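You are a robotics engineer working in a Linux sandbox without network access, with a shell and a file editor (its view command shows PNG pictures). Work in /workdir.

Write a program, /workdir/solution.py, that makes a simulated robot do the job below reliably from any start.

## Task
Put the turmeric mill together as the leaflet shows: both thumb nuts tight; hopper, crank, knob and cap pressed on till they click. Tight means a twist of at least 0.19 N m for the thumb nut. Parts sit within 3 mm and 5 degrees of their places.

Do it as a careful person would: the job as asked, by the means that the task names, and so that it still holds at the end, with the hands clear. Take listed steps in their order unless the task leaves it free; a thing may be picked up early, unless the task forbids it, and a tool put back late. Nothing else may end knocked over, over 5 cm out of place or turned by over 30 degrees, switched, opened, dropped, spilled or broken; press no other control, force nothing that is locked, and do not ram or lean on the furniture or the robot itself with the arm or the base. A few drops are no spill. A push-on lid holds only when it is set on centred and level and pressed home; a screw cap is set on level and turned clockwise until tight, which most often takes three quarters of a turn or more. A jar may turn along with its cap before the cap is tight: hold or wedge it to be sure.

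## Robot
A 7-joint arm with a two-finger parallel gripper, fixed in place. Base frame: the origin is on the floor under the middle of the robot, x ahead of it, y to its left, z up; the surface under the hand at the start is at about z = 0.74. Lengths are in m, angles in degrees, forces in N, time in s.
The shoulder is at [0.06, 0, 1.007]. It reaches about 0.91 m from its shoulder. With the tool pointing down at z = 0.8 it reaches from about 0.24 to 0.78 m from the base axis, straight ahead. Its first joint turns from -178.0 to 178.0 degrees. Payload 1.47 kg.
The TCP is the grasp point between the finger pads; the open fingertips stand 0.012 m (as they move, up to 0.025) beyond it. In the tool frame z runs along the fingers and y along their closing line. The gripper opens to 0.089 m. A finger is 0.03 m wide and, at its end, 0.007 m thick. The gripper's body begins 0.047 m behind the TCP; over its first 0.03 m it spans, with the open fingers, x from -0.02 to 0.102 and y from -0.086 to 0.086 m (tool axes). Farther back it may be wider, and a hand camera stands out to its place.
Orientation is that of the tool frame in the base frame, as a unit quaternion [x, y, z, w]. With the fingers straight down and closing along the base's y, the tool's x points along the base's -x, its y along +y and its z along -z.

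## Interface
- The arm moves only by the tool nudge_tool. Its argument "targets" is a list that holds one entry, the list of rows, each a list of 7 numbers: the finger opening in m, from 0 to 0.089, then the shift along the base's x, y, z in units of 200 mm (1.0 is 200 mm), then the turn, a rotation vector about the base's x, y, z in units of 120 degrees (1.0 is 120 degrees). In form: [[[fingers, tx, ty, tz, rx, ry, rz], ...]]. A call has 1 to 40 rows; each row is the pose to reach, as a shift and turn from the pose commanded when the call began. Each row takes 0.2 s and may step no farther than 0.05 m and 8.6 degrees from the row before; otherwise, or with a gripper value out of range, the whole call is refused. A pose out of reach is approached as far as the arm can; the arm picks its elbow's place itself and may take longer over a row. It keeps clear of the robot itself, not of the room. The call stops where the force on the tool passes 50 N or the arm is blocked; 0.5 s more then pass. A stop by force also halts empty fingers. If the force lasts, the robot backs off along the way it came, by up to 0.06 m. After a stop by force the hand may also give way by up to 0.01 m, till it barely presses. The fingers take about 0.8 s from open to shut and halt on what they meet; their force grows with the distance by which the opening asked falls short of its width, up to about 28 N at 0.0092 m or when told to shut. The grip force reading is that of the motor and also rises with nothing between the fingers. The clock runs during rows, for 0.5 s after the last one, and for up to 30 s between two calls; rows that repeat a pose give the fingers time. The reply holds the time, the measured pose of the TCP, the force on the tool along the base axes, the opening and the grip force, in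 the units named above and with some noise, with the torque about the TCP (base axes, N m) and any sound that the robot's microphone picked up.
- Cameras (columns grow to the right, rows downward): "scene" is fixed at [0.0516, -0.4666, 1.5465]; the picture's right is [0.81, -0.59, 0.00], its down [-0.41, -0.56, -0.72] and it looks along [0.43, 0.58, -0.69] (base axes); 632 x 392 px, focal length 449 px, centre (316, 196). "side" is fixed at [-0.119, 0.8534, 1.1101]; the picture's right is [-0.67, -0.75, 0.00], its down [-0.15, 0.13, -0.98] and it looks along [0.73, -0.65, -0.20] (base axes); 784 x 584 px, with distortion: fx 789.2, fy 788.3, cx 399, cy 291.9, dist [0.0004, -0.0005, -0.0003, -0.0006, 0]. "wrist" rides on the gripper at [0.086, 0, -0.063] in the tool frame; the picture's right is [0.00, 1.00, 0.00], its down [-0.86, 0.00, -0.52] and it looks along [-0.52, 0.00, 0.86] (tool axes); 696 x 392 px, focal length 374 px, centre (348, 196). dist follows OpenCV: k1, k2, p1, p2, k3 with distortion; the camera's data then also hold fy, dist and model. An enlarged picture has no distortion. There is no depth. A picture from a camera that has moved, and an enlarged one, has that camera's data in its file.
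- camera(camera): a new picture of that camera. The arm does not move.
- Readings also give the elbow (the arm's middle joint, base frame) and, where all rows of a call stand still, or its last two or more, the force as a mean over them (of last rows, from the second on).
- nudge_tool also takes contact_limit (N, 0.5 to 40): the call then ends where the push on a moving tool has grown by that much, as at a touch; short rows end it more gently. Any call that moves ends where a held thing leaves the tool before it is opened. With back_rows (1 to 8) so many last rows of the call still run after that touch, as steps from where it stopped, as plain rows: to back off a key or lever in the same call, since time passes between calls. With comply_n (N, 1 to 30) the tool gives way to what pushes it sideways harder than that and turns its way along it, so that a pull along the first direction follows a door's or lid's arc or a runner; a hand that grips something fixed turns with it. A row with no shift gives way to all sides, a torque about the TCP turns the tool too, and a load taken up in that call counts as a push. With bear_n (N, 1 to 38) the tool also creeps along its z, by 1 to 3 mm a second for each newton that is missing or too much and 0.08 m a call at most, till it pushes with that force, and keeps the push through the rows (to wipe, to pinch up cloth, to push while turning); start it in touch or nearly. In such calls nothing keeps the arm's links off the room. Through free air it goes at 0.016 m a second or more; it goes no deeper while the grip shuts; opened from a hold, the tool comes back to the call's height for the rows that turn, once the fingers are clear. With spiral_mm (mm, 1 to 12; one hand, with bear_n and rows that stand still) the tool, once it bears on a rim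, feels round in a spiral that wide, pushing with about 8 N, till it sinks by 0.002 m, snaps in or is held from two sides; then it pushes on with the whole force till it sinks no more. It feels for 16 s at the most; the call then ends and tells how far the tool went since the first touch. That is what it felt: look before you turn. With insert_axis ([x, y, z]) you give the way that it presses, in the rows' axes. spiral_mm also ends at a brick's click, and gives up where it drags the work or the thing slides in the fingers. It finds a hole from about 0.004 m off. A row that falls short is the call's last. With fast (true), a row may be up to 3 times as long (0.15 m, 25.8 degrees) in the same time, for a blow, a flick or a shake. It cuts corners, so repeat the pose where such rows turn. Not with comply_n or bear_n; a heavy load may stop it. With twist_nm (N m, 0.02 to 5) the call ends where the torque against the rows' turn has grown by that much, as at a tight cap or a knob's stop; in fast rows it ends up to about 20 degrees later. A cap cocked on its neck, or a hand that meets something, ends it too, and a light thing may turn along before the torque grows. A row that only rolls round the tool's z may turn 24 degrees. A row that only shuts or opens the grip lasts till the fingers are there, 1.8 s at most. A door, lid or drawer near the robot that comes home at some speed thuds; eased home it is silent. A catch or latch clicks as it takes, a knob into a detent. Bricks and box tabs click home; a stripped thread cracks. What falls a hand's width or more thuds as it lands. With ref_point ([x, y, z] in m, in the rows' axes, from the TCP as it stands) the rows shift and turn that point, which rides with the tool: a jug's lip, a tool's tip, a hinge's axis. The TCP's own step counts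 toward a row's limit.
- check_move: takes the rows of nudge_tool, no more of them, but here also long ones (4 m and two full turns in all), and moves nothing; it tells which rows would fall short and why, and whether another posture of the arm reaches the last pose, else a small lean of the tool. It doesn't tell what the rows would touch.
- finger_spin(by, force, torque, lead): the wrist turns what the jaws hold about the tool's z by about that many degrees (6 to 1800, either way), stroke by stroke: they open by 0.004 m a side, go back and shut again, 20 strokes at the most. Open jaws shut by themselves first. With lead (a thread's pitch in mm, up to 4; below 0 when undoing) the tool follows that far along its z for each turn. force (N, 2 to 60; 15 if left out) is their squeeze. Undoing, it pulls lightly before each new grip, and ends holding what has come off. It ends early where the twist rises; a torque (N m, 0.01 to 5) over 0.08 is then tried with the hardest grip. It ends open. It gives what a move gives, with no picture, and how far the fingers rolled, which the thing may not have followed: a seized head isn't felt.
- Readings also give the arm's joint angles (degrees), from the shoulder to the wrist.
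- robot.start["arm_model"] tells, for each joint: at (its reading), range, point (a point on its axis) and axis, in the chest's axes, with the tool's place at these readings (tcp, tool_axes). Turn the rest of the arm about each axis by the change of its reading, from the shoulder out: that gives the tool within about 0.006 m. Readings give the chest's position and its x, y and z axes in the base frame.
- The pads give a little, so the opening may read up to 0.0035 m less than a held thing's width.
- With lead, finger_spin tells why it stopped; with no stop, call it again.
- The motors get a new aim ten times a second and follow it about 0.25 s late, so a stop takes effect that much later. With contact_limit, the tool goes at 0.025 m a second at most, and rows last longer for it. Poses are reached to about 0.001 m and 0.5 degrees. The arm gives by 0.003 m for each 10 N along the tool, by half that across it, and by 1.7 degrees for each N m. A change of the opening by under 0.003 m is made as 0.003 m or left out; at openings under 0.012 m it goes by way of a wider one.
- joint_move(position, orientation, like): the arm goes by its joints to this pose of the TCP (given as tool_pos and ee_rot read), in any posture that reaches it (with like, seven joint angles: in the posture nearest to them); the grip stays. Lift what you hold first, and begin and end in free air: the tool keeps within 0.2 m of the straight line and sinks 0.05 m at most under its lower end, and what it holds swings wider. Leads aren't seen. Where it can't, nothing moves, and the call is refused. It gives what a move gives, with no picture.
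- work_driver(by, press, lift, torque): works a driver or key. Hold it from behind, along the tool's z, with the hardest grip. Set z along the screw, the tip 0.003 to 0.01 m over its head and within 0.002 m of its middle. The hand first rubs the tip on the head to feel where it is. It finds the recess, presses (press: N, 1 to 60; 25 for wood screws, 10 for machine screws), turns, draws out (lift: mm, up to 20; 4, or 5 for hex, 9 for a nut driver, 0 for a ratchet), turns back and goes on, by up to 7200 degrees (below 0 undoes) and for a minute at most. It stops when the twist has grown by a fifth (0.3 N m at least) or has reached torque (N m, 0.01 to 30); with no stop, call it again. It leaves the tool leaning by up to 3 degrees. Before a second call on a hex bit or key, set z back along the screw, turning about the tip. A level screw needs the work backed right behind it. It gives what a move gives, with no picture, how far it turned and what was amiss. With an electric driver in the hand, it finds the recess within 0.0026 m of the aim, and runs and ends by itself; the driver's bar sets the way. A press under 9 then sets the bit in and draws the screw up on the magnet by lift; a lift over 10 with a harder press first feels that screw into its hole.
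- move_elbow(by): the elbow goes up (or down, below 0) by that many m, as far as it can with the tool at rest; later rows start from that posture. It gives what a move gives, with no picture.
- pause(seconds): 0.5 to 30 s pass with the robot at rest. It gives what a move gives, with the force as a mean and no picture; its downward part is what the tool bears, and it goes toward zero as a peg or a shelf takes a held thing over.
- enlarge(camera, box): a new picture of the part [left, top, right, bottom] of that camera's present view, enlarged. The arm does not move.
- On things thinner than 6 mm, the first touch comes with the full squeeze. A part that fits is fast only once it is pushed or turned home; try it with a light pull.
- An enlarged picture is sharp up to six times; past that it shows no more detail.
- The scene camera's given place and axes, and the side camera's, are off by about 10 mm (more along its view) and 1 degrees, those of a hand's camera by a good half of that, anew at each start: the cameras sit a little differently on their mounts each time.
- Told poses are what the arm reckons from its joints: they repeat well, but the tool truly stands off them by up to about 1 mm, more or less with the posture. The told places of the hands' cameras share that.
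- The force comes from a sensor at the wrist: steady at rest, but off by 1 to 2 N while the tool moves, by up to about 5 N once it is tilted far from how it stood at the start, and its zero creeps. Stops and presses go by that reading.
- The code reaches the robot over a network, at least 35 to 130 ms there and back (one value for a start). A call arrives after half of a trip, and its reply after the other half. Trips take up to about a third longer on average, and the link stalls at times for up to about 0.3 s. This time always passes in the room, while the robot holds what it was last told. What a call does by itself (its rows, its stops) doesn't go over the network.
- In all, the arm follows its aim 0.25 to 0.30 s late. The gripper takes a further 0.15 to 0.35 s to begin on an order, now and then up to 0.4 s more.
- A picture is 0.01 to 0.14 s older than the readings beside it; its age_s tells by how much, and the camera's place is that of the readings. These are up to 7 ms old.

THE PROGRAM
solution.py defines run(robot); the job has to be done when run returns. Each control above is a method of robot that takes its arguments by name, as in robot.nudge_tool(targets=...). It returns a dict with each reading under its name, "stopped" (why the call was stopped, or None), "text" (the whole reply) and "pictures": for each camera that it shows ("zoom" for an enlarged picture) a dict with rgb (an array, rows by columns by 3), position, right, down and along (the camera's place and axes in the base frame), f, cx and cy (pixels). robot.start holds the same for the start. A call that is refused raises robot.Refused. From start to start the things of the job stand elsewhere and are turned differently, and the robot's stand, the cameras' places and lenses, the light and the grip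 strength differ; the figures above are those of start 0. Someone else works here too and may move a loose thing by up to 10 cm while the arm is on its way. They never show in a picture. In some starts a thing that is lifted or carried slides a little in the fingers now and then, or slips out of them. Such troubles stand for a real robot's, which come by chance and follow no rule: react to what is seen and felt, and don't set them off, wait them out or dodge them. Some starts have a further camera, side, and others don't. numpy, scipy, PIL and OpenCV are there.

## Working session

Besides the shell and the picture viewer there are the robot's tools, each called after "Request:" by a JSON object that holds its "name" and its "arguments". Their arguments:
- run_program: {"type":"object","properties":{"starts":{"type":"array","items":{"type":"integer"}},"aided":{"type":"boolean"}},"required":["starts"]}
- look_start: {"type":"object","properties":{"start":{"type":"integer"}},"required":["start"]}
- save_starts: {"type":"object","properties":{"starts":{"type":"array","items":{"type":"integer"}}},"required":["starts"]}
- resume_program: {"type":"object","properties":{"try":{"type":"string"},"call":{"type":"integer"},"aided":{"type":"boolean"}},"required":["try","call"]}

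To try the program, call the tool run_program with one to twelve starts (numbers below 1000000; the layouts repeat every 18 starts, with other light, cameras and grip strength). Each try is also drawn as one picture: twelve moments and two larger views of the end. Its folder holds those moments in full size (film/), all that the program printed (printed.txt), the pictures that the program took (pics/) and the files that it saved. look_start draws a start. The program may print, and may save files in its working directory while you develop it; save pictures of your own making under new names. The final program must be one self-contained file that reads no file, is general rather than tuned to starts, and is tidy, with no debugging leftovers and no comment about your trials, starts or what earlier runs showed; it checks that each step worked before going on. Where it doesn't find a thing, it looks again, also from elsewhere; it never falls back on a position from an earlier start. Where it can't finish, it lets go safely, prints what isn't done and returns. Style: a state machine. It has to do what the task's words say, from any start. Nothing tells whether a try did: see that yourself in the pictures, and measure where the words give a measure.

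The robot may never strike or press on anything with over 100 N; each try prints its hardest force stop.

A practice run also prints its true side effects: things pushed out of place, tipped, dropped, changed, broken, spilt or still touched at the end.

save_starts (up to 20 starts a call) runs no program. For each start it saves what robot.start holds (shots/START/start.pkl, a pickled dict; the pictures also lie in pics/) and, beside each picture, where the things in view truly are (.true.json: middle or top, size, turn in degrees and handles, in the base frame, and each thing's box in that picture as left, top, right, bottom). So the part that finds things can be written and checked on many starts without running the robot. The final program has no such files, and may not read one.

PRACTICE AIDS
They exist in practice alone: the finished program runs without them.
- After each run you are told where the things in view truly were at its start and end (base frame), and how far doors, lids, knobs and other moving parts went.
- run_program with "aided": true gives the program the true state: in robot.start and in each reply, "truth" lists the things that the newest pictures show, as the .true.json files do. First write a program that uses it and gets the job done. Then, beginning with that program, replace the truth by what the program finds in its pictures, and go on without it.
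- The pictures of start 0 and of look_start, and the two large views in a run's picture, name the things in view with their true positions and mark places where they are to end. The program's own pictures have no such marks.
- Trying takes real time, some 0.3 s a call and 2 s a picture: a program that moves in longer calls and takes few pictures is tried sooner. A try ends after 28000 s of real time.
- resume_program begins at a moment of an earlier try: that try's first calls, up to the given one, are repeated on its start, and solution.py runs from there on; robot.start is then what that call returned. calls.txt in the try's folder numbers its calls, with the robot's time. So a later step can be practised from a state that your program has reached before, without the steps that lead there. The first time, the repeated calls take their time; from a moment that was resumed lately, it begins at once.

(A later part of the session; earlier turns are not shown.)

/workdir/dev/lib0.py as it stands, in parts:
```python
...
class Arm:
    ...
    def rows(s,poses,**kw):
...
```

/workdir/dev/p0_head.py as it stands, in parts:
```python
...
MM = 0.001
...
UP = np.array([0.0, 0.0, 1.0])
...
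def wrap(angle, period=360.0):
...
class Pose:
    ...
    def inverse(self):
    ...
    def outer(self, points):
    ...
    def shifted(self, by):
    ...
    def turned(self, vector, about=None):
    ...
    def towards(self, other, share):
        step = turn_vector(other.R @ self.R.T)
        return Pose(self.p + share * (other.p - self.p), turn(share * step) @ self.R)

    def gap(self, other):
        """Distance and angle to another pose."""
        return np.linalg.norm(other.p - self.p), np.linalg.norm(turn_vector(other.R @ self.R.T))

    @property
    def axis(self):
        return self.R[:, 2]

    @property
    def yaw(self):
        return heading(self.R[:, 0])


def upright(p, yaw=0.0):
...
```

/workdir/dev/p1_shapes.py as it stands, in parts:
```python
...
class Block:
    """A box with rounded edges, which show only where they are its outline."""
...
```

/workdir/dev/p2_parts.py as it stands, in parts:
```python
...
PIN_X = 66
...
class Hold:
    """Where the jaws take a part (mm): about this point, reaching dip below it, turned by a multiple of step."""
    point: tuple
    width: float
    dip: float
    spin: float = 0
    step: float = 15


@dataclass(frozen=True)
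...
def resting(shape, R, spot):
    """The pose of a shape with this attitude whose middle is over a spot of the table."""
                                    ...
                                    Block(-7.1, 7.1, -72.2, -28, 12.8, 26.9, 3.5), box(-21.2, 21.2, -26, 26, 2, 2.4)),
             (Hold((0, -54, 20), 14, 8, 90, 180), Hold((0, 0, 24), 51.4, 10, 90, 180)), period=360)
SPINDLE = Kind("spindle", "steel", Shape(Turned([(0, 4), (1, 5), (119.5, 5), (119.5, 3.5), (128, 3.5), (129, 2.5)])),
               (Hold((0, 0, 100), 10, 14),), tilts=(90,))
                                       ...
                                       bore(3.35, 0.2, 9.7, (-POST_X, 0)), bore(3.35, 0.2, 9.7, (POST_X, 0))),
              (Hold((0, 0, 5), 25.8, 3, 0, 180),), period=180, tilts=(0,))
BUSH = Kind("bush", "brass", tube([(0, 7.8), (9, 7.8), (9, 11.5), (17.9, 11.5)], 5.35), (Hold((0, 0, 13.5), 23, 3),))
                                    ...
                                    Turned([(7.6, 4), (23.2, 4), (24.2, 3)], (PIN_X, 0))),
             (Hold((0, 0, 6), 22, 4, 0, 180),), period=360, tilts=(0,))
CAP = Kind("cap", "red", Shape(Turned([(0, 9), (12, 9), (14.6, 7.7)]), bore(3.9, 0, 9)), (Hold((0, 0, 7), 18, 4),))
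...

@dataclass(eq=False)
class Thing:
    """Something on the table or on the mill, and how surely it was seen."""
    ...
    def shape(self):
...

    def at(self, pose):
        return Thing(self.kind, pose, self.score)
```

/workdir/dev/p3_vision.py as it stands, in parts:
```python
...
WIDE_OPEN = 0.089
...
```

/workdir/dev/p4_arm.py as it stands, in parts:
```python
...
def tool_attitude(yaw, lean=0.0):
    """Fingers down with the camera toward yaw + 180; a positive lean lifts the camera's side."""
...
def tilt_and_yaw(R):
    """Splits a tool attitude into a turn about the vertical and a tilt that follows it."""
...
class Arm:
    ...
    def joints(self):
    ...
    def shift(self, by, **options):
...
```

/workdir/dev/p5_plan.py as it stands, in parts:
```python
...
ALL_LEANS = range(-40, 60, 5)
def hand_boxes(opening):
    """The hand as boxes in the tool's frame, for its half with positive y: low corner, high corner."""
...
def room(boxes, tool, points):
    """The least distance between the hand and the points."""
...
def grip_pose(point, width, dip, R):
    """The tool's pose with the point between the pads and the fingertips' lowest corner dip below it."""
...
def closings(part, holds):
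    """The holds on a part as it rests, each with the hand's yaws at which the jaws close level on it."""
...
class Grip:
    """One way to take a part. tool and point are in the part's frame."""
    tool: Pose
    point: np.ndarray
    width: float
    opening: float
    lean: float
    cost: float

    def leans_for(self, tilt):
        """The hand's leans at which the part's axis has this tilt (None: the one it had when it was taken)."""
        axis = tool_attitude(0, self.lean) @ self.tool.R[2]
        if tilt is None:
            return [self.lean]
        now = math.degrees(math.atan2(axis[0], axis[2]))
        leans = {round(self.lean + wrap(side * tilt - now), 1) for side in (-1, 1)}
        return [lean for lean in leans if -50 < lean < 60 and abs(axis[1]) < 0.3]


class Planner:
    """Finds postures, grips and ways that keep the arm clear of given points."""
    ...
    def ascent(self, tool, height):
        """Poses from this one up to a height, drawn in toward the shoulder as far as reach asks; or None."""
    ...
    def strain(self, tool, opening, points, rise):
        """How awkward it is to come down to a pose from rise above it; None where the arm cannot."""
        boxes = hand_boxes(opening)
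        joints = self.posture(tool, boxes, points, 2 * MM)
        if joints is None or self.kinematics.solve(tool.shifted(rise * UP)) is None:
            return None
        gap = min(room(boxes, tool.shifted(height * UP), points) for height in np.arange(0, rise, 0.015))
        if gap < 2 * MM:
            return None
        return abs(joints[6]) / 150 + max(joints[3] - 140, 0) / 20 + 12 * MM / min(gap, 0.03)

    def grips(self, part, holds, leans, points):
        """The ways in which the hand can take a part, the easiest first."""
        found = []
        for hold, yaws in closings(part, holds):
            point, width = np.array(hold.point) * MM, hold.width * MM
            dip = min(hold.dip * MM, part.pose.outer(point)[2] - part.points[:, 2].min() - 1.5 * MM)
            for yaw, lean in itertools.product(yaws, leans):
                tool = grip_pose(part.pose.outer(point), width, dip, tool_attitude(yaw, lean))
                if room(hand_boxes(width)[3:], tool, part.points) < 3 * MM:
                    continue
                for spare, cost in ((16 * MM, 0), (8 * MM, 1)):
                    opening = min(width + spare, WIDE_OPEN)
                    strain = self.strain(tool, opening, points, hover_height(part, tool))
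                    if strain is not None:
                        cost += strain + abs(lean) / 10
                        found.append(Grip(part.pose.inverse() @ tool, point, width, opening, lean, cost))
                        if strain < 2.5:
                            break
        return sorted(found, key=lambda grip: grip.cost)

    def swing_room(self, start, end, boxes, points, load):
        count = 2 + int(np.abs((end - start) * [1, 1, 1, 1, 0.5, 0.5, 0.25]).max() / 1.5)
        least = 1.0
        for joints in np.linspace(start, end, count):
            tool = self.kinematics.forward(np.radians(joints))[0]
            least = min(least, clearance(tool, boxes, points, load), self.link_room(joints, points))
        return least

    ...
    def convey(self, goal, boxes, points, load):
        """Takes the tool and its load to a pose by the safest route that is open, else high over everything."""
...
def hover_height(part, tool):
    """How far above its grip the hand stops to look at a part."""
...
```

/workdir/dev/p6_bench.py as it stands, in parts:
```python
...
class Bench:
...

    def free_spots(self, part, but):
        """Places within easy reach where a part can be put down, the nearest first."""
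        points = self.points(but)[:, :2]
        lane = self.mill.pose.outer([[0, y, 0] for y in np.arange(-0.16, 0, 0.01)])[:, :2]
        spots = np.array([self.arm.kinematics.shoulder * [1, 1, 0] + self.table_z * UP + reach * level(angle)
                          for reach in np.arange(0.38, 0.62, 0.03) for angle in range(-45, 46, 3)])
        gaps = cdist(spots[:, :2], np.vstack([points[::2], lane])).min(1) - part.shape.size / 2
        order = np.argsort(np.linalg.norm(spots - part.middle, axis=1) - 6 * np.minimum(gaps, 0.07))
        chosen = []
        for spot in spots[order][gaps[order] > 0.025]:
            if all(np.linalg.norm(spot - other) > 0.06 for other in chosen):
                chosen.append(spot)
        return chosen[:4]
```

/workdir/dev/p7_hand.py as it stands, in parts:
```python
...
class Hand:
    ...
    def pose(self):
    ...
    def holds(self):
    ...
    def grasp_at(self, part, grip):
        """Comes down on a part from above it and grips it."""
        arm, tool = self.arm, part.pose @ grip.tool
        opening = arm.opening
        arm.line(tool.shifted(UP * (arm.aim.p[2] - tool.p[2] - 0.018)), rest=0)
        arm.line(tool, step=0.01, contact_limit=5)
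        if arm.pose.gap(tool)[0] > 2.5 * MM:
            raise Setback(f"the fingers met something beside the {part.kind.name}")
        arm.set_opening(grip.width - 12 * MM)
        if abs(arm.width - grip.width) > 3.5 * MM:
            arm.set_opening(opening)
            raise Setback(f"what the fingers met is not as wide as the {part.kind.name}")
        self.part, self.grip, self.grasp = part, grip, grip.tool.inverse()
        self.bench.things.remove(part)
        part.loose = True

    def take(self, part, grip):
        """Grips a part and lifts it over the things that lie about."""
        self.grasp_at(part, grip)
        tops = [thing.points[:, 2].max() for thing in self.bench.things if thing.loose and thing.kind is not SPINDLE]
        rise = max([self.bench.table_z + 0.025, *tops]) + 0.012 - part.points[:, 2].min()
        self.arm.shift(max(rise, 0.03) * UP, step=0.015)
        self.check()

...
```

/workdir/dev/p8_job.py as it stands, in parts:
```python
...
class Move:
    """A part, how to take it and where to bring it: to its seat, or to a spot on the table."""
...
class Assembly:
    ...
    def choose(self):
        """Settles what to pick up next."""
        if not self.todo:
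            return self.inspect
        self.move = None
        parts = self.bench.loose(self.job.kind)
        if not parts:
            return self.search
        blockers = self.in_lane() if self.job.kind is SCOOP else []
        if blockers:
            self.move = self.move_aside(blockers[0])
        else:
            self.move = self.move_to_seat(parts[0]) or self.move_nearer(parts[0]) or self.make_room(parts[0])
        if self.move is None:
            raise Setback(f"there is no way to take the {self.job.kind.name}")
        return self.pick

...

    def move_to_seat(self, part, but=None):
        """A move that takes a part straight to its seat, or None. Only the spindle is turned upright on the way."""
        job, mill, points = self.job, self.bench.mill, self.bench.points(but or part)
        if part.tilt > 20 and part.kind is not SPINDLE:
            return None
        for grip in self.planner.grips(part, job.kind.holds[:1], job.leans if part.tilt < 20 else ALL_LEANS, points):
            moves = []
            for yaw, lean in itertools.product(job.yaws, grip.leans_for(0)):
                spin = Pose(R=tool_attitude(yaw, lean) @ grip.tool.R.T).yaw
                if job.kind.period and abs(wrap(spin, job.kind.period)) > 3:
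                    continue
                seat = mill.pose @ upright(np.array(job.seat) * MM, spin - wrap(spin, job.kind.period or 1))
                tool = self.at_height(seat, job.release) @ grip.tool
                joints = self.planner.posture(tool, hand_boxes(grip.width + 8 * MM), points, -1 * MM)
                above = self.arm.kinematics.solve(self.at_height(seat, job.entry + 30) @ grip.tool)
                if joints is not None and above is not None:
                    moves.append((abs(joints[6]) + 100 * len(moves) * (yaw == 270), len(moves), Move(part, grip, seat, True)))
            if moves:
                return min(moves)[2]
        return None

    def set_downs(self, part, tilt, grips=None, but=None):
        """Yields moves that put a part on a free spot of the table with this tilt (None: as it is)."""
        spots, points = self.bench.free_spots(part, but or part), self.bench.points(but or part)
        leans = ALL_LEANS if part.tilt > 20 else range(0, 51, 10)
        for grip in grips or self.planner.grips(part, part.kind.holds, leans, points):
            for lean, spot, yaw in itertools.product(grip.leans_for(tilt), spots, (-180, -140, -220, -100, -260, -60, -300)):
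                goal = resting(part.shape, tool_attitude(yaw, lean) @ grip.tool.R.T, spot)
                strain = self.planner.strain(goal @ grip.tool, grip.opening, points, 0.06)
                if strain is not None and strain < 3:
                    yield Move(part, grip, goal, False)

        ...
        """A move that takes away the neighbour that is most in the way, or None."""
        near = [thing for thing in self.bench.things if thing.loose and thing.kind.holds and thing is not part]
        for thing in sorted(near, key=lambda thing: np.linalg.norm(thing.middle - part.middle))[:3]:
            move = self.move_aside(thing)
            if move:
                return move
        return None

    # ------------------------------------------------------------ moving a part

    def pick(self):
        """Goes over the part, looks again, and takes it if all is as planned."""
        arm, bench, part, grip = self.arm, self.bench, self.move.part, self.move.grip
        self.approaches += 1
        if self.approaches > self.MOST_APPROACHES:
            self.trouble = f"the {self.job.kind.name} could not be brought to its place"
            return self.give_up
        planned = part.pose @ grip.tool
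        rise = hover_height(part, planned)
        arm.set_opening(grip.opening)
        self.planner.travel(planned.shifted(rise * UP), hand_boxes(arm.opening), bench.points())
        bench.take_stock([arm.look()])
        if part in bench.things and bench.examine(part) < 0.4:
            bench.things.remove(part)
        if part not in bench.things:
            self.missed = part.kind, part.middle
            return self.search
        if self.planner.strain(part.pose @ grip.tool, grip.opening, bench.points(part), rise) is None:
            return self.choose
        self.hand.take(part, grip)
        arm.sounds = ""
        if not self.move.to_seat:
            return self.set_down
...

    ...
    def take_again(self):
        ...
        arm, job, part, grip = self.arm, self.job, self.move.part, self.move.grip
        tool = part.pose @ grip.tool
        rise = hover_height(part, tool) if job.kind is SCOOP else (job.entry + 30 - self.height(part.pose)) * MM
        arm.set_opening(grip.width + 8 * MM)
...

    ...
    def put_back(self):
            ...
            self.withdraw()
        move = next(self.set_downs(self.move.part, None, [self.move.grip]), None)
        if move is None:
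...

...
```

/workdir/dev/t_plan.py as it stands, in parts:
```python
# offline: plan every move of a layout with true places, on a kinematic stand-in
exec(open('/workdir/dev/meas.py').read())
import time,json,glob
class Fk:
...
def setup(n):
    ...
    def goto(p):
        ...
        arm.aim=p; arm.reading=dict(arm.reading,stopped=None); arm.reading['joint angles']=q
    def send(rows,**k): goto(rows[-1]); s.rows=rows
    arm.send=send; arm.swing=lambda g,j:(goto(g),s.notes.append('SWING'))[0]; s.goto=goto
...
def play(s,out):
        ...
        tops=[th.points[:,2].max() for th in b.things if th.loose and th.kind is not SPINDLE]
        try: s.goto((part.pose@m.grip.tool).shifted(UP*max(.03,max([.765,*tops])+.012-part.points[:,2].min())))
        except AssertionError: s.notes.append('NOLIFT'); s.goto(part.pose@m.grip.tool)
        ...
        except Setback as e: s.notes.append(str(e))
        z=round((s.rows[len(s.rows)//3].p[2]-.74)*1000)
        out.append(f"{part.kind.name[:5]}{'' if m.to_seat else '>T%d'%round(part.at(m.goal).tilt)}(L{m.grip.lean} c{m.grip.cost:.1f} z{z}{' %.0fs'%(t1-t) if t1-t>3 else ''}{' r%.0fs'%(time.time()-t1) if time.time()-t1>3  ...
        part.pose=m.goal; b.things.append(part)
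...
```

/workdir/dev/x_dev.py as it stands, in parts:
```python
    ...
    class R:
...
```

```bash
cd /workdir && cat > dev/ed.py <<'E'
def sub(f,a,b,n=1):
    f='/workdir/dev/'+f; s=open(f).read(); assert s.count(a)>=1,(f,a); open(f,'w').write(s.replace(a,b) if n==0 else s.replace(a,b,n))
def cut(f,a,b,new):
    f='/workdir/dev/'+f; s=open(f).read(); i=s.index(a); j=s.index(b,i) if b else len(s); open(f,'w').write(s[:i]+new+s[j:])
P0,P1,P2,P3,P4,P5,P6,P7,P8,X='p0_head.py p1_shapes.py p2_parts.py p3_vision.py p4_arm.py p5_plan.py p6_bench.py p7_hand.py p8_job.py x_dev.py'.split()
E
python3 - <<'E'
exec(open('/workdir/dev/ed.py').read())
sub(P2,'''    """Where the jaws take a part (mm): about this point, reaching dip below it, turned by a multiple of step."""''','''    """Where the jaws take a part (mm): about this point, reaching dip below it, turned by a multiple of step.

    Jaws that come askew by some degrees turn the part to their own line as they shut.
    """''')
sub(P2,"    step: float = 15\n","    step: float = 15\n    askew: float = 0\n")
sub(P2,"(Hold((0, -54, 20), 14, 8, 90, 180), Hold((0, 0, 24), 51.4, 10, 90, 180)), period=360)","(Hold((0, -54, 20), 14, 8, 90, 180), Hold((0, 0, 24), 52, 10, 90, 180), Hold((0, 0, 31), 60, 2.5, 0, 180)),\n             period=360)")
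sub(P2,"(Hold((0, 0, 5), 25.8, 3, 0, 180),), period=180","tuple(Hold((0, 0, 5), 25.8, 3.5, 0, 180, askew) for askew in (0, -35, 35)), period=180")
sub(P2,"(Hold((0, 0, 6), 22, 4, 0, 180),), period=360","(Hold((0, 0, 6), 22, 4, 0, 180), Hold((PIN_X, 0, 16), 8, 7)), period=360")
sub(P5,"    cost: float\n\n    def leans_for",'''    askew: float
    cost: float

    def on(self, part):
        """The tool's pose at a part that rests."""
        return (part.pose @ self.tool).turned(self.askew * UP, part.pose.outer(self.point))

    def leans_for''')
cut(P5,'    def grips(self','    def swing_room(','''    def grips(self, part, holds, leans, points):
        """The ways in which the hand can take a part, the easiest first."""
        found = []
        for hold, yaws in closings(part, holds):
            point, width, askew = np.array(hold.point) * MM, hold.width * MM, math.radians(abs(hold.askew))
            if askew and cdist([part.middle], points).min() < part.shape.size / 2 + 5 * MM:
                continue
            span = width / math.cos(askew) + 0.03 * math.tan(askew)
            dip = min(hold.dip * MM, part.pose.outer(point)[2] - part.points[:, 2].min() - 1.5 * MM)
            for yaw, lean in itertools.product(yaws, leans):
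                tool = grip_pose(part.pose.outer(point), width, dip, tool_attitude(yaw, lean))
                if room(hand_boxes(width)[3:], tool, part.points) < 3 * MM:
                    continue
                for spare, cost in ((16 * MM, 0), (8 * MM, 1)):
                    grip = Grip(part.pose.inverse() @ tool, point, width, min(span + spare, WIDE_OPEN), lean, hold.askew,
                                cost + abs(lean) / 10 + 3 * (hold is not holds[0]))
                    strain = self.strain(grip.on(part), grip.opening, points, hover_height(part, tool))
                    if strain is not None:
                        grip.cost += strain
                        found.append(grip)
                        if strain < 2.5:
                            break
        return sorted(found, key=lambda grip: grip.cost)

''')
sub(P5,"return abs(joints[6]) / 150 + max(joints[3] - 140, 0) / 20 + 12 * MM / min(gap, 0.03)","return abs(joints[6]) / 150 + (max(joints[3] - 140, 0) + max(20 - joints[5], 0)) / 20 + 12 * MM / min(gap, 0.03)")
sub(P7,"arm, tool = self.arm, part.pose @ grip.tool","arm, tool = self.arm, grip.on(part)")
sub(P8,"planned = part.pose @ grip.tool","planned = grip.on(part)")
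sub(P8,"self.planner.strain(part.pose @ grip.tool,","self.planner.strain(grip.on(part),")
sub(P8,"        tool = part.pose @ grip.tool\n","        tool = grip.on(part)\n")
sub(P8,"self.move_to_seat(parts[0]) or self.move_nearer(parts[0]) or self.make_room(parts[0])","self.first_move(parts[0], [parts[0]]) or self.make_room(parts[0])")
sub(P8,"def move_to_seat(self, part, but=None):","def move_to_seat(self, part, but):")
sub(P8,'''        """A move that takes a part straight to its seat, or None. Only the spindle is turned upright on the way."""
        job, mill, points = self.job, self.bench.mill, self.bench.points(but or part)
        if part.tilt > 20 and part.kind is not SPINDLE:
            return None
''','''        """A move that takes a part straight to its seat, or None. The things in but are no obstacles."""
        job, mill, points = self.job, self.bench.mill, self.bench.points(*but)
''')
cut(P8,'    def set_downs(','    # ------------------------------------------------------------ moving a part','''    def set_downs(self, part, tilt, but, grips=None):
        """Yields moves that put a part on a free spot of the table with this tilt (None: as it is)."""
        points = self.bench.points(*but)
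        spots = self.bench.free_spots(part, points)
        leans = ALL_LEANS if part.tilt > 20 else range(0, 51, 10)
        for grip in grips or self.planner.grips(part, part.kind.holds, leans, points):
            taken = tilt_and_yaw(grip.on(part).R)[1]
            yaws = sorted(range(-300, -59, 30), key=lambda yaw: abs(wrap(yaw - taken)))
            for lean, spot, yaw in itertools.product(grip.leans_for(tilt), spots, yaws):
                goal = resting(part.shape, tool_attitude(yaw, lean) @ grip.tool.R.T, spot)
                strain = self.planner.strain(goal @ grip.tool, grip.opening, points, 0.06)
                if strain is not None and strain < 2.5:
                    yield Move(part, grip, goal, False)

    def move_aside(self, part):
        return next(self.set_downs(part, None, [part]), None)

    def move_nearer(self, part, stops, but):
        """The first move of a way to the seat with so many stops on the table, or None."""
        if stops == 0:
            return self.move_to_seat(part, but)
        lower = [tilt for tilt in {0, *part.kind.tilts} if quarter_turns(part.kind, tilt) == part.quarter_turns - 1]
        found = []
        for tilt in lower + [None] * (part.quarter_turns < stops):
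            for move in itertools.islice(self.set_downs(part, tilt, but), 12):
                then = self.move_nearer(part.at(move.goal), stops - 1, but)
                if then:
                    found.append((then.grip.cost - abs(then.grip.lean) / 10, len(found), move))
                    if found[-1][0] < 1.2 or len(found) > 5 or stops > 1:
                        break
            if found:
                return min(found)[2]
        return None

    def first_move(self, part, but):
        """The first move of the way to the seat with the fewest stops, or None."""
        moves = (self.move_nearer(part, part.quarter_turns + more, but) for more in range(3))
        return next(filter(None, moves), None)

    def make_room(self, part):
        """A move that takes away a neighbour which is in the way, or None."""
        near = [thing for thing in self.bench.things if thing.loose and thing.kind.holds and thing is not part]
        near.sort(key=lambda thing: cdist(thing.points[::5], part.points[::5]).min())
        for count, thing in enumerate(near[:3], 1):
            if self.first_move(part, [part, *near[:count]]):
                return self.move_aside(thing)
        return None

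''')
sub(P8,"self.set_downs(self.move.part, None, [self.move.grip])","self.set_downs(self.move.part, None, [], [self.move.grip])")
sub(P2,'''    def at(self, pose):''','''    @property
    def quarter_turns(self):
        return quarter_turns(self.kind, self.tilt)

    def at(self, pose):''')
sub(P2,'''@dataclass(eq=False)
class Thing''','''def quarter_turns(kind, tilt):
    """How often a part has to be turned and put down till it stands upright. The spindle is turned in the hand."""
    return 0 if kind is SPINDLE else round(tilt / 90)


@dataclass(eq=False)
class Thing''')
sub(P6,"def free_spots(self, part, but):","def free_spots(self, part, points):")
sub(P6,"        points = self.points(but)[:, :2]\n","")
sub(P6,"np.vstack([points[::2], lane])","np.vstack([points[::2, :2], lane])")
sub('t_plan.py',"try: s.goto((part.pose@m.grip.tool).shifted","try: s.goto(m.grip.on(part).shifted")
sub('t_plan.py',"z=round((s.rows[len(s.rows)//3].p[2]-.74)*1000)","z=round((s.cz-s.z0)*1000)")
sub('t_plan.py',"    def send(rows","""    ra=s.planner.rows_along
    def rows_along(c,*a): s.cz=c[1][2]; s.z0=c[0][2]; return ra(c,*a)
    s.planner.rows_along=rows_along
    def send(rows""")
sub('t_plan.py','''        out.append(f"{part.kind.name[:5]}''','''        if not m.to_seat or z or s.notes or time.time()-t>5 or m.grip.cost>3.2: out.append(f"{part.kind.name[:5]}''')
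E
cat > dev/par.sh <<'E'
#!/bin/bash
# par.sh script args... : splits args over 2 processes
s=$1; shift; a=(); b=(); i=0; for x in "$@"; do if ((i++%2)); then b+=($x); else a+=($x); fi; done
export OMP_NUM_THREADS=1 OPENBLAS_NUM_THREADS=1
python3 $s ${a[@]} > /tmp/p1.txt 2>&1 & python3 $s ${b[@]} > /tmp/p2.txt 2>&1; wait; cat /tmp/p1.txt /tmp/p2.txt
E
chmod +x dev/par.sh; time dev/par.sh dev/t_plan.py $(seq 0 17)
```

```text
0 crank>T0(L0 c0.9 z0) hoppe(L10 c1.4 z70) thumb>T0(L20 c4.2 z120)SWING thumb(L0 c0.4 z70) knob>T90(L-15 c2.9 z0 4s) knob>T0(L-35 c6.1 z0) knob(L0 c0.4 z70)
2 ring (L10 c2.6 z120) auger>T0(L0 c1.8 z0) bush>T0(L0 c0.5 z0) cap>T0(L0 c1.4 z0) scoop>T0(L0 c1.1 z0) crank>T0(L0 c3.4 z0) cap(L0 c0.5 z70) knob>T0(L-35 c4.5 z0)
4 scoop>T0(L0 c0.7 z30)NOLIFT bridg>T0(L40 c4.8 z0) knob>T90(L-10 c3.4 z0 5s) knob>T0(L-35 c4.1 z0) knob(L0 c0.4 z70)
6 bridg>T0(L0 c0.9 z0) auger(L0 c1.1 z70) hoppe>T0(L30 c3.4 z0) bush(L0 c0.4 z120 r3s) thumb>T0(L10 c1.4 z0) thumb>T0(L40 c4.5 z0) knob>T0(L-35 c5.9 z0)
8 crank>T0(L0 c0.9 z0) hoppe(L0 c0.4 z30) thumb(L0 c0.5 z70) thumb(L0 c1.2 z70) finen(L0 c0.5 z70) knob>T0(L-35 c4.8 z0)
10 thumb>T0(L20 c2.5 z0) thumb>T0(L10 c1.5 z0) knob>T0(L-35 c7.3 z120 r3s)SWING
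12 ring (L10 c1.6 z120) bridg>T0(L0 c0.9 z0) hoppe(L0 c0.6 z70) bush(L0 c0.4 z30) knob>T0(L-35 c4.5 z0)
14 ring (L0 c0.6 z70) knob>T0(L-35 c4.3 z0)
16 ring (L0 c0.9 z70) auger>T0(L0 c0.6 z0) thumb>T0(L20 c2.4 z0) crank>T0(L30 c3.9 z0) knob>T90(L-5 c1.7 z0 4s) knob>T0(L-35 c6.7 z0)
1 bush>T0(L0 c0.9 z0) scoop(L15 c3.3 z0) hoppe(L0 c0.4 z30) thumb>T0(L10 c1.4 z0) knob>T0(L-35 c4.6 z0)
3 ring (L0 c1.0 z120) crank>T0(L40 c7.7 z0) knob>T90(L0 c1.0 z0 4s) knob>T0(L-35 c4.1 z0)
5 ring (L0 c1.0 z70) bush>T0(L0 c0.6 z0) scoop>T0(L0 c0.4 z0) hoppe>T0(L30 c3.5 z0) thumb(L0 c3.9 z0) finen(L0 c1.1 z70) knob>T0(L-35 c4.4 z0)
7 ring (L0 c0.8 z120) cap>T0(L30 c3.4 z0) knob>T0(L-35 c5.0 z0)
9 crank>T0(L0 c1.1 z0) hoppe(L10 c1.4 z30) bush(L0 c0.4 z70) thumb>T0(L10 c3.9 z30) knob>T0(L-35 c4.9 z0)
11 crank>T0(L0 c1.3 z0) thumb>T0(L10 c1.4 z0) thumb(L0 c0.4 z70) knob>T90(L0 c0.7 z0 3s) knob>T0(L-35 c4.3 z0) knob(L0 c0.4 z70)
13 auger>T0(L0 c1.0 z0) bush(L10 c1.6 z120 r4s) thumb>T0(L10 c2.0 z120)SWING crank(L0 c1.0 z70) knob>T0(L-35 c4.7 z0)
15 thumb>T0(L0 c0.9 z0) hoppe(L10 c1.5 z30) knob>T0(L-35 c4.4 z0)
17 ring (L0 c0.6 z120) auger>T0(L0 c0.6 z0) scoop>T0(L0 c3.4 z70) hoppe(L10 c1.5 z70) thumb(L0 c4.0 z0) cap(L20 c4.2 z0) knob>T0(L-35 c4.0 z0)
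real	1m47.486s
user	3m20.174s
sys	0m0.241s
```

```bash
cd /workdir && python3 - <<'E'
exec(open('/workdir/dev/ed.py').read())
sub(P7,'''        self.arm.shift(max(rise, 0.03) * UP, step=0.015)
''','''        tool = self.arm.aim
        rows = self.planner.ascent(tool, tool.p[2] + max(rise, 0.03)) or [tool.shifted(0.03 * UP)]
        self.arm.send([tool.shifted(0.01 * UP), *rows[1:], rows[-1]])
''')
E
python3 dev/build.py dev/x_dev.py && python3 -c "import solution"
```

```text
(no output)
```

Request:
{"name": "run_program", "arguments": {"starts": [0]}}

```text
start 0: the program ran to its end; ended at 1246 s after 642 calls; force stops 0; side effects: none; picture: runs/023_start0/film.png
truly, at the start (base frame, m): catch scoop middle [0.491, 0.313, 0.757], turned 116.0 degrees; six-sided ring burr middle [0.75, 0.221, 0.757], turned 54.0 degrees; mill spindle middle [0.64, 0.37, 0.808], turned -66.0 degrees; brass spacer middle [0.593, 0.512, 0.746], turned -42.0 degrees; cone burr middle [0.622, 0.242, 0.753], turned 93.0 degrees; feed auger middle [0.483, 0.004, 0.75], turned 173.0 degrees; bearing bridge middle [0.388, -0.062, 0.745], turned 84.0 degrees; flanged bush middle [0.431, -0.23, 0.749], turned 44.0 degrees; fineness ring middle [0.58, -0.215, 0.745], turned 170.0 degrees; brass hopper middle [0.799, 0.068, 0.762], turned 54.0 degrees; thumb nut middle [0.707, 0.135, 0.747], turned -96.0 degrees; thumb nut middle [0.569, -0.069, 0.747], turned 69.0 degrees; mill crank middle [0.496, 0.154, 0.752], turned -82.0 degrees; crank knob middle [0.553, 0.019, 0.753], turned -95.0 degrees; red spindle cap middle [0.714, -0.131, 0.747], turned 6.0 degrees
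truly, at the end (base frame, m): catch scoop middle [0.598, 0.125, 0.767], turned -90.0 degrees; six-sided ring burr middle [0.618, 0.125, 0.819], turned 90.0 degrees; mill spindle middle [0.618, 0.125, 0.861], turned -7.0 degrees; brass spacer middle [0.618, 0.125, 0.814], turned 8.0 degrees; cone burr middle [0.618, 0.125, 0.833], turned -113.0 degrees; feed auger middle [0.618, 0.125, 0.857], turned -112.0 degrees; bearing bridge middle [0.618, 0.126, 0.879], turned -90.0 degrees; flanged bush middle [0.618, 0.125, 0.884], turned 180.0 degrees; fineness ring middle [0.618, 0.125, 0.898], turned 23.0 degrees; brass hopper middle [0.618, 0.125, 0.842], turned -55.0 degrees; thumb nut middle [0.618, 0.175, 0.891], turned -89.0 degrees; thumb nut middle [0.618, 0.075, 0.891], turned 127.0 degrees; mill crank middle [0.617, 0.092, 0.916], turned -91.0 degrees; crank knob middle [0.617, 0.058, 0.931], turned -11.0 degrees; red spindle cap middle [0.618, 0.124, 0.924], turned 133.0 degrees; spindle holder middle [0.64, 0.37, 0.755], turned -66.0 degrees
! 301 hopper the hopper slipped out of the fingers
! 370 hopper it found no way there; nothing moved
! 388 hopper the hopper slipped out of the fingers
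! 520 bush the arm was stopped on its way (stopped in row 5: the held thing left 
! 978 fineness ring the arm was stopped on its way (stopped in row 10: the held thing left
! 1077 cap the arm was stopped on its way (stopped in row 9: the held thing left
```

```bash
cd /workdir; grep -v "^   #.*nudge_ 5 t" runs/023_start0/log.txt | sed -n '/pick hopper/,$p' | cut -c1-190 | grep -v "^  lower_in\|^  set_down" | head -150
```

```text
== pick hopper #188 t 286.5 [0.801, 0.067, 0.74] tilt 0 lean 10 cost 1.44 seat
  found [-0.14  0.11 -0.37] [0. 0. 0.] 0.7 s034
   #197 nudge_ t 301.0 [ 58.2 181.4  41.8] F [-0.2  0.   0.2] w 62.1 stopped in row 4: the held thing left the tool; the commande 
!! recover the hopper slipped out of the fingers #197 301.0 [ 58.2 181.4  41.8]
  search hopper #199 t 303.6
  stock + hopper(0.89,0.03,T76)0.56 -  s035
== pick hopper #203 t 307.4 [0.869, 0.026, 0.768] tilt 76 lean 35 cost 4.11 [ 0.63 -0.04  0.77]
  found [ 0.11 -0.   -0.  ] [0.  0.  0.1] 0.5 s036
  route 1 15 z 96 cpu 0.04
  inhand [-0.99 -0.1   1.21] [-0.   0.2  0. ] 0.76 [165.7  11.3  40.8] s037
   #215 nudge_ 2 t 328.7 [165.8  12.   26.3] F [-0.6 -0.2 -0.8] w 73.9  
== pick hopper #217 t 332.0 [0.631, -0.042, 0.768] tilt 76 lean -20 cost 3.19 [ 0.65 -0.03  0.74]
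  stock + hopper(0.65,-0.03,T76)0.54 fineness (0.54,-0.46)0.29 - bush(0.43,-0.23)0.18 fineness (0.53,-0.60)0.09 hopper(0.65,-0.03,T76)0.40 s038
  search hopper #222 t 339.9
== pick hopper #222 t 339.9 [0.63, -0.039, 0.768] tilt 76 lean -20 cost 3.85 [ 0.65 -0.03  0.74]
  stock + fineness (0.50,-0.68)0.31 bush(0.43,-0.23)0.31 -  s039
  found [-0.24 -0.2  -0.4 ] [ 0.  -0.  -0.2] 0.51 s040
  route 1 15 z 95 cpu 0.05
  inhand [-0.26  0.08  1.13] [-0.   0.2 -0. ] 0.78 [154.7  31.1  14. ] s041
   #235 nudge_ 2 t 363.4 [155.1  30.2   0.7] F [-0.2 -0.2  0.2] w 73.3 stopped in row 5: the force on the tool changed by as much a 
== pick hopper #237 t 366.4 [0.649, -0.031, 0.74] tilt 0 lean 0 cost 0.48 seat
!! recover it found no way there; nothing moved #239 370.2 [158.4  24.  180.5]
== pick hopper #240 t 371.6 [0.649, -0.031, 0.74] tilt 0 lean 0 cost 0.48 seat
  found [-0.25  0.16 -0.46] [0. 0. 0.] 0.68 s042
   #250 nudge_ t 388.4 [154.6  29.3  41.4] F [-0.6  0.   0.3] w 61.6 stopped in row 4: the held thing left the tool; the commande 
!! recover the hopper slipped out of the fingers #250 388.4 [154.6  29.3  41.4]
  search hopper #252 t 391.3
  stock + hopper(0.65,-0.03)0.82 -  s043
== pick hopper #256 t 395.3 [0.649, -0.031, 0.74] tilt 0 lean 0 cost 0.48 seat
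  found [-0.18  0.07 -0.23] [0. 0. 0.] 0.69 s044
  route 4 32 z 213 cpu 0.34
  inhand [-0.19  0.04  0.83] [-0. -0. -0.] 0.66 [  0.4   0.6 197.9] s045
  sight [ -0.2   -0.2  184.88] [0.74] s046
   #270 nudge_ 6 t 422.9 [-0.  -0.1 87.6] F [-0.4 -0.4 -0.5] w 73.9  
  inhand [ 0.37  0.   -0.08] [-0.  -0.2  0. ] 0.69 [-0.2 -0.1 87.7] s047
  measure hopper 0 [ 0.03 -0.26  0.49] [-0.1 -0.2 -0. ] [(0.5, 0.8), (0.6, 0.79), (6.9, 0.32)] s048
  press hopper #276 t 429.2
   #281 nudge_ 3 t 439.7 [ -0.1 -37.4 124.8] F [-0.9  0.   0.4] w 0.0 stopped in row 8: the force on the tool changed by as much a 
   #282 nudge_ t 441.4 [ -0.3 -37.3 124.4] F [-5.7 -1.4  9.1] w 0.0  
   #283 nudge_ t 442.6 [ -0.6 -37.1 124.8] F [-7.6 -2.1 12.4] w 0.0  
   #284 nudge_ t 443.8 [ -0.7 -37.1 124.5] F [-10.4  -2.9  16.7] w 0.0  
   #285 nudge_ t 445.1 [ -0.9 -37.3 123.1] F [-14.2  -2.9  21.6] w 0.0  {'heard': 'snap'}
  measure hopper 0 [ 0.1  -0.07 -0.84] [-0.  -0.1  0. ] [(-0.8, 0.81), (-0.9, 0.81), (10.0, 0.36)] s049
== pick bridge #291 t 452.4 [0.391, -0.062, 0.74] tilt 0 lean 0 cost 1.79 seat
  found [-0.02  0.05 -0.19] [ 0.   0.  -0.1] 0.62 s050
  route 1 42 z 68 cpu 0.14
  inhand [-0.39  0.08  1.13] [-0. -0.  0.] 0.8 [  0.6   0.1 198.1] s051
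  sight [  0.01   0.07 185.08] [0.76] s052
   #306 nudge_ 6 t 480.0 [ -0.1   0.1 154.3] F [-1.  -0.5 -1.6] w 25.9 stopped in row 9: the force on the tool changed by as much a 
   #307 nudge_ 9 2.5 t 487.4 [ -0.1  -0.7 133.1] F [-0.4  0.2 -0.3] w 25.9 stopped in row 3: it sank and bears again, or is held from t 
   #308 nudge_ 6 t 488.4 [  0.6  -0.4 133.3] F [ 0.5 -0.2 -1.1] w 25.9  
  inhand [-0.01 -0.01 -0.06] [ 0.  0. -0.] 0.75 [  0.6  -0.4 133.4] s053
  measure bridge 0 [ 0.11  0.04 -0.1 ] [ 0.1  0.  -0.1] [(-0.1, 0.64), (2.9, 0.63), (5.5, 0.56)] s054
== pick bush #315 t 495.2 [0.538, -0.408, 0.74] tilt 0 lean 0 cost 0.86 seat
  stock + bush(0.54,-0.41)0.37 - bush(0.54,-0.41)0.15 fineness (0.54,-0.46)0.00 s055
  search bush #319 t 501.5
  stock + bush(0.54,-0.40)0.42 fineness (0.53,-0.60)0.39 - thumb nut(0.62,-0.47)0.02 bush(0.54,-0.41)0.19 s056
== pick bush #323 t 506.6 [0.433, -0.231, 0.74] tilt 0 lean 0 cost 0.41 seat
  found [-0.05  0.25 -0.38] [0. 0. 0.] 0.87 s057
  route 1 36 z 77 cpu 0.12
   #333 nudge_ t 520.2 [ 238.1 -171.4   42. ] F [-0.6 -0.6  0.3] w 11.2 stopped in row 5: the held thing left the tool; the commande 
!! recover the arm was stopped on its way (stopped in row 5: the held thing left the tool; the commanded pose is now the measured one) #333 520.2 [ 238.1 -171.4   42. ]
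  search bush #335 t 523.1
== pick bush #335 t 523.1 [0.538, -0.401, 0.74] tilt 0 lean 0 cost 0.53 seat
  stock + bush(0.54,-0.41)0.33 - bush(0.54,-0.40)0.11 s058
  search bush #339 t 527.9
  stock + bush(0.44,-0.16)0.81 bush(0.54,-0.40)0.41 - bush(0.54,-0.41)0.26 s059
== pick bush #343 t 534.4 [0.442, -0.164, 0.74] tilt 0 lean 0 cost 0.46 seat
  found [-0.02  0.24 -0.42] [0. 0. 0.] 0.86 s060
  route 1 34 z 77 cpu 0.12
  inhand [-1.3   0.06  0.89] [-0. -0. -0.] 0.84 [  1.5  -0.4 197.8] s061
  sight [  0.12  -0.4  185.  ] [0.7, 0.91] s062
   #358 nudge_ 6 t 558.5 [ -0.1  -0.7 134.9] F [-0.6 -0.1 -0.2] w 22.7  
  inhand [ 0.47 -0.03 -0.4 ] [-0.  -0.1 -0. ] 0.88 [ -0.6  -0.7 135.3] s063
  measure bush 0 [-0.36 -0.27 -1.77] [-0.5 -0.2 -0. ] [(-1.8, 0.95), (5.6, 0.49), (6.1, 0.49)] s064
== pick thumb nut #365 t 564.9 [0.708, 0.134, 0.74] tilt 0 lean 20 cost 3.97 [0.54 0.28 0.74]
  found [ 0.05  0.01 -0.04] [0. 0. 0.] 0.73 s065
  HIGH carry 28
  inhand [-0.99  0.07  0.76] [-0.  0. -0.] 0.77 [-154.8  -73.5   13.8] s066
   #380 nudge_ 2 t 593.2 [-155.6  -74.3   -1.2] F [0.2 0.  1.1] w 25.6  
== pick thumb nut #382 t 595.9 [0.545, 0.28, 0.74] tilt 0 lean 0 cost 0.4 seat
  found [ 0.32  0.39 -0.1 ] [0. 0. 0.] 0.66 s067
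  route 1 23 z 72 cpu 0.08
  inhand [-2.49  0.08  1.76] [-0.   0.1  0. ] 0.86 [-46.7   0.5 170. ] s068
  sight [-50.21  -0.11 157.84] [0.71] s069
   #397 nudge_ 6 t 617.3 [-50.1  -0.2 155.6] F [-1.  -0.2  0.1] w 25.6 stopped in row 4: the force on the tool changed by as much a 
   #398 nudge_ 9 2.5 t 622.0 [-48.1  -0.3 148.1] F [0.4 0.1 1.1] w 25.6 stopped in row 3: it sank and bears again, or is held from t 
   #399 nudge_ 6 t 623.0 [-48.1  -0.3 148.1] F [ 0.8  0.6 -1.5] w 25.6  
  inhand [ 0.3  -0.02 -0.22] [-0.  0.  0.] 0.8 [-48.4  -0.4 148.3] s070
  tighten thumb nut #400 t 623.0
   #401 finger t 687.2 [-51.3   1.4 144.5] F [-0.2 -0.3  0. ] w 38.7  {'fingers rolled': 1140.0}
   #402 finger t 748.8 [-51.    1.4 140.7] F [-0.8  0.1 -0.3] w 38.4  {'fingers rolled': 900.0}
   #403 finger t 773.5 [-52.7  -1.8 139.6] F [-0.5  0.  -0.5] w 38.1 the twist at the wrist rose to the torque asked for {'fingers rolled': 137.0}
  measure thumb nut 0 [-0.06 -0.24 -1.05] [-0.1 -0.1  0. ] [(-1.1, 0.68), (-0.6, 0.66), (8.9, 0.31)] s071
== pick thumb nut #409 t 779.7 [0.57, -0.069, 0.74] tilt 0 lean 0 cost 0.47 seat
  found [ 0.31  0.2  -0.06] [0. 0. 0.] 0.62 s072
  route 3 30 z 142 cpu 0.14
  inhand [-2.24 -0.02  1.67] [-0.   0.1  0. ] 0.84 [ 51.6  -0.1 170.5] s073
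  sight [ 49.91  -0.1  157.88] [0.66] s074
   #423 nudge_ 6 t 802.0 [ 50.   -0.  155.7] F [-0.1  0.3  0.3] w 25.6 stopped in row 4: the force on the tool changed by as much a 
   #424 nudge_ 9 2.5 t 806.5 [ 52.1  -0.3 148.2] F [ 0.  -0.2  0.9] w 25.6 stopped in row 3: it sank and bears again, or is held from t 
   #425 nudge_ 6 t 807.6 [ 52.1  -0.4 148.2] F [ 0.1  0.2 -2.1] w 25.6  
  inhand [-0.3  -0.03  0.16] [-0.   0.1 -0. ] 0.85 [ 52.3  -0.4 148. ] s075
  tighten thumb nut #426 t 807.6
   #427 finger t 872.2 [ 48.8   1.7 143.8] F [-0.4  0.  -0.2] w 38.4  {'fingers rolled': 1140.0}
   #428 finger t 934.0 [ 48.5   1.7 142.4] F [-0.1 -0.1  0.3] w 38.4  {'fingers rolled': 900.0}
   #429 finger t 958.5 [ 47.3  -1.1 141.9] F [-0.2 -0.1  0.2] w 38.4 the twist at the wrist rose to the torque asked for {'fingers rolled': 140.0}
  measure thumb nut 0 [-0.01 -0.28  0.12] [-0.1 -0.1 -0. ] [(0.1, 0.7), (0.6, 0.69), (10.0, 0.4)] s076
== pick fineness ring #435 t 964.4 [0.581, -0.217, 0.74] tilt 0 lean 0 cost 0.45 seat
  found [ 0.1  -0.23  0.32] [0. 0. 0.] 0.64 s077
  route 1 32 z 68 cpu 0.1
   #445 nudge_ t 978.8 [190.3  91.6  41.5] F [-0.3  0.   0.1] w 23.2 stopped in row 10: the held thing left the tool; the command 
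!! recover the arm was stopped on its way (stopped in row 10: the held thing left the tool; the commanded pose is now the measured one) #445 978.8 [190.3  91.6  41.5]
  search fineness ring #447 t 981.9
  stock + fineness (0.69,-0.09)0.51 -  s078
== pick fineness ring #451 t 986.0 [0.694, -0.088, 0.74] tilt 0 lean 0 cost 0.75 seat
  found [ 0.21 -0.5   0.41] [0. 0. 0.] 0.76 s079
  route 1 36 z 68 cpu 0.13
  inhand [ 0.39  0.05 -0.54] [ 0.  -0.1 -0. ] 0.78 [ -0.6  -0.2 199.9] s080
  sight [ -0.26  -0.17 184.95] [0.69, 0.39] s081
   #466 nudge_ 6 t 1010.6 [ -0.5   0.  153.6] F [0.1 1.4 0.5] w 34.4  
  inhand [ 0.12  0.   -0.13] [ 0. -0. -0.] 0.8 [ -0.6   0.  153.8] s082
  measure fineness ring 0 [-0.26 -0.12  1.37] [-0.4  0.   0. ] [(1.4, 0.8), (1.6, 0.8), (1.8, 0.8)] s083
== pick crank #473 t 1017.8 [0.329, 0.3, 0.74] tilt 0 lean 0 cost 0.83 seat
  found [-0.02  0.   -0.04] [0. 0. 0.] 0.73 s084
  route 1 26 z 68 cpu 0.09
  inhand [-0.92  0.05  0.74] [0. 0. 0.] 0.79 [  1.1   0.2 197.8] s085
  sight [ -0.16  -0.23 184.94] [0.7, 0.71] s086
   #488 nudge_ 6 t 1038.5 [  0.   -0.2 164.6] F [-0.4  0.2 -0.1] w 22.1  
  inhand [ 0.37  0.09 -0.59] [-0.   0.   0.1] 0.74 [ -0.3  -0.2 165.2] s087
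  measure crank 0 [-0.06 -0.14  0.67] [-0.2 -0.1  0.1] [(0.7, 0.73), (1.2, 0.73), (8.4, 0.46)] s088
  press crank #495 t 1044.8
   #499 nudge_ 3 t 1051.2 [ -0.3   0.8 177.4] F [-0.5 -0.1  1.1] w 12.5 stopped in row 8: the force on the tool changed by as much a 
   #500 nudge_ t 1052.9 [ -0.3   0.2 177.2] F [-0.4  0.   8.2] w 12.0  
   #501 nudge_ t 1054.1 [ -0.4  -0.4 177.1] F [-0.7  0.2 12. ] w 12.0  
   #502 nudge_ t 1055.4 [ -0.2  -0.5 177. ] F [-0.3  0.  15.7] w 12.5  
   #503 nudge_ t 1056.6 [ -0.3  -0.8 176.6] F [-0.1 -0.5 18.8] w 12.5  
   #504 nudge_ t 1057.9 [ -0.4  -1.3 176. ] F [-0.3  0.1 21.4] w 12.8  {'heard': 'snap'}
  measure crank 0 [ 0.05 -0.32 -0.05] [ 0.1 -0.2 -0.3] [(-0.1, 0.6), (0.9, 0.59), (7.7, 0.35)] s089
== pick cap #510 t 1063.2 [0.715, -0.131, 0.74] tilt 0 lean 0 cost 0.42 seat
  found [ 0.03 -0.06 -0.16] [0. 0. 0.] 0.65 s090
  route 1 30 z 70 cpu 0.11
   #520 nudge_ t 1077.8 [111.3 103.8  40.9] F [-0.6 -0.2  0.4] w 6.4 stopped in row 9: the held thing left the tool; the commande 
!! recover the arm was stopped on its way (stopped in row 9: the held thing left the tool; the commanded pose is now the measured one) #520 1077.8 [111.3 103.8  40.9]
  search cap #522 t 1080.5
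  stock + cap(0.67,-0.03)0.73 -  s091
== pick cap #527 t 1086.7 [0.67, -0.034, 0.74] tilt 0 lean 0 cost 0.42 seat
  found [0.23 0.26 0.03] [0. 0. 0.] 0.67 s092
  route 1 28 z 70 cpu 0.11
  inhand [-0.25  0.03  0.19] [ 0.  -4.3  0. ] 0.74 [  0.9  -0.6 198.3] s093
```

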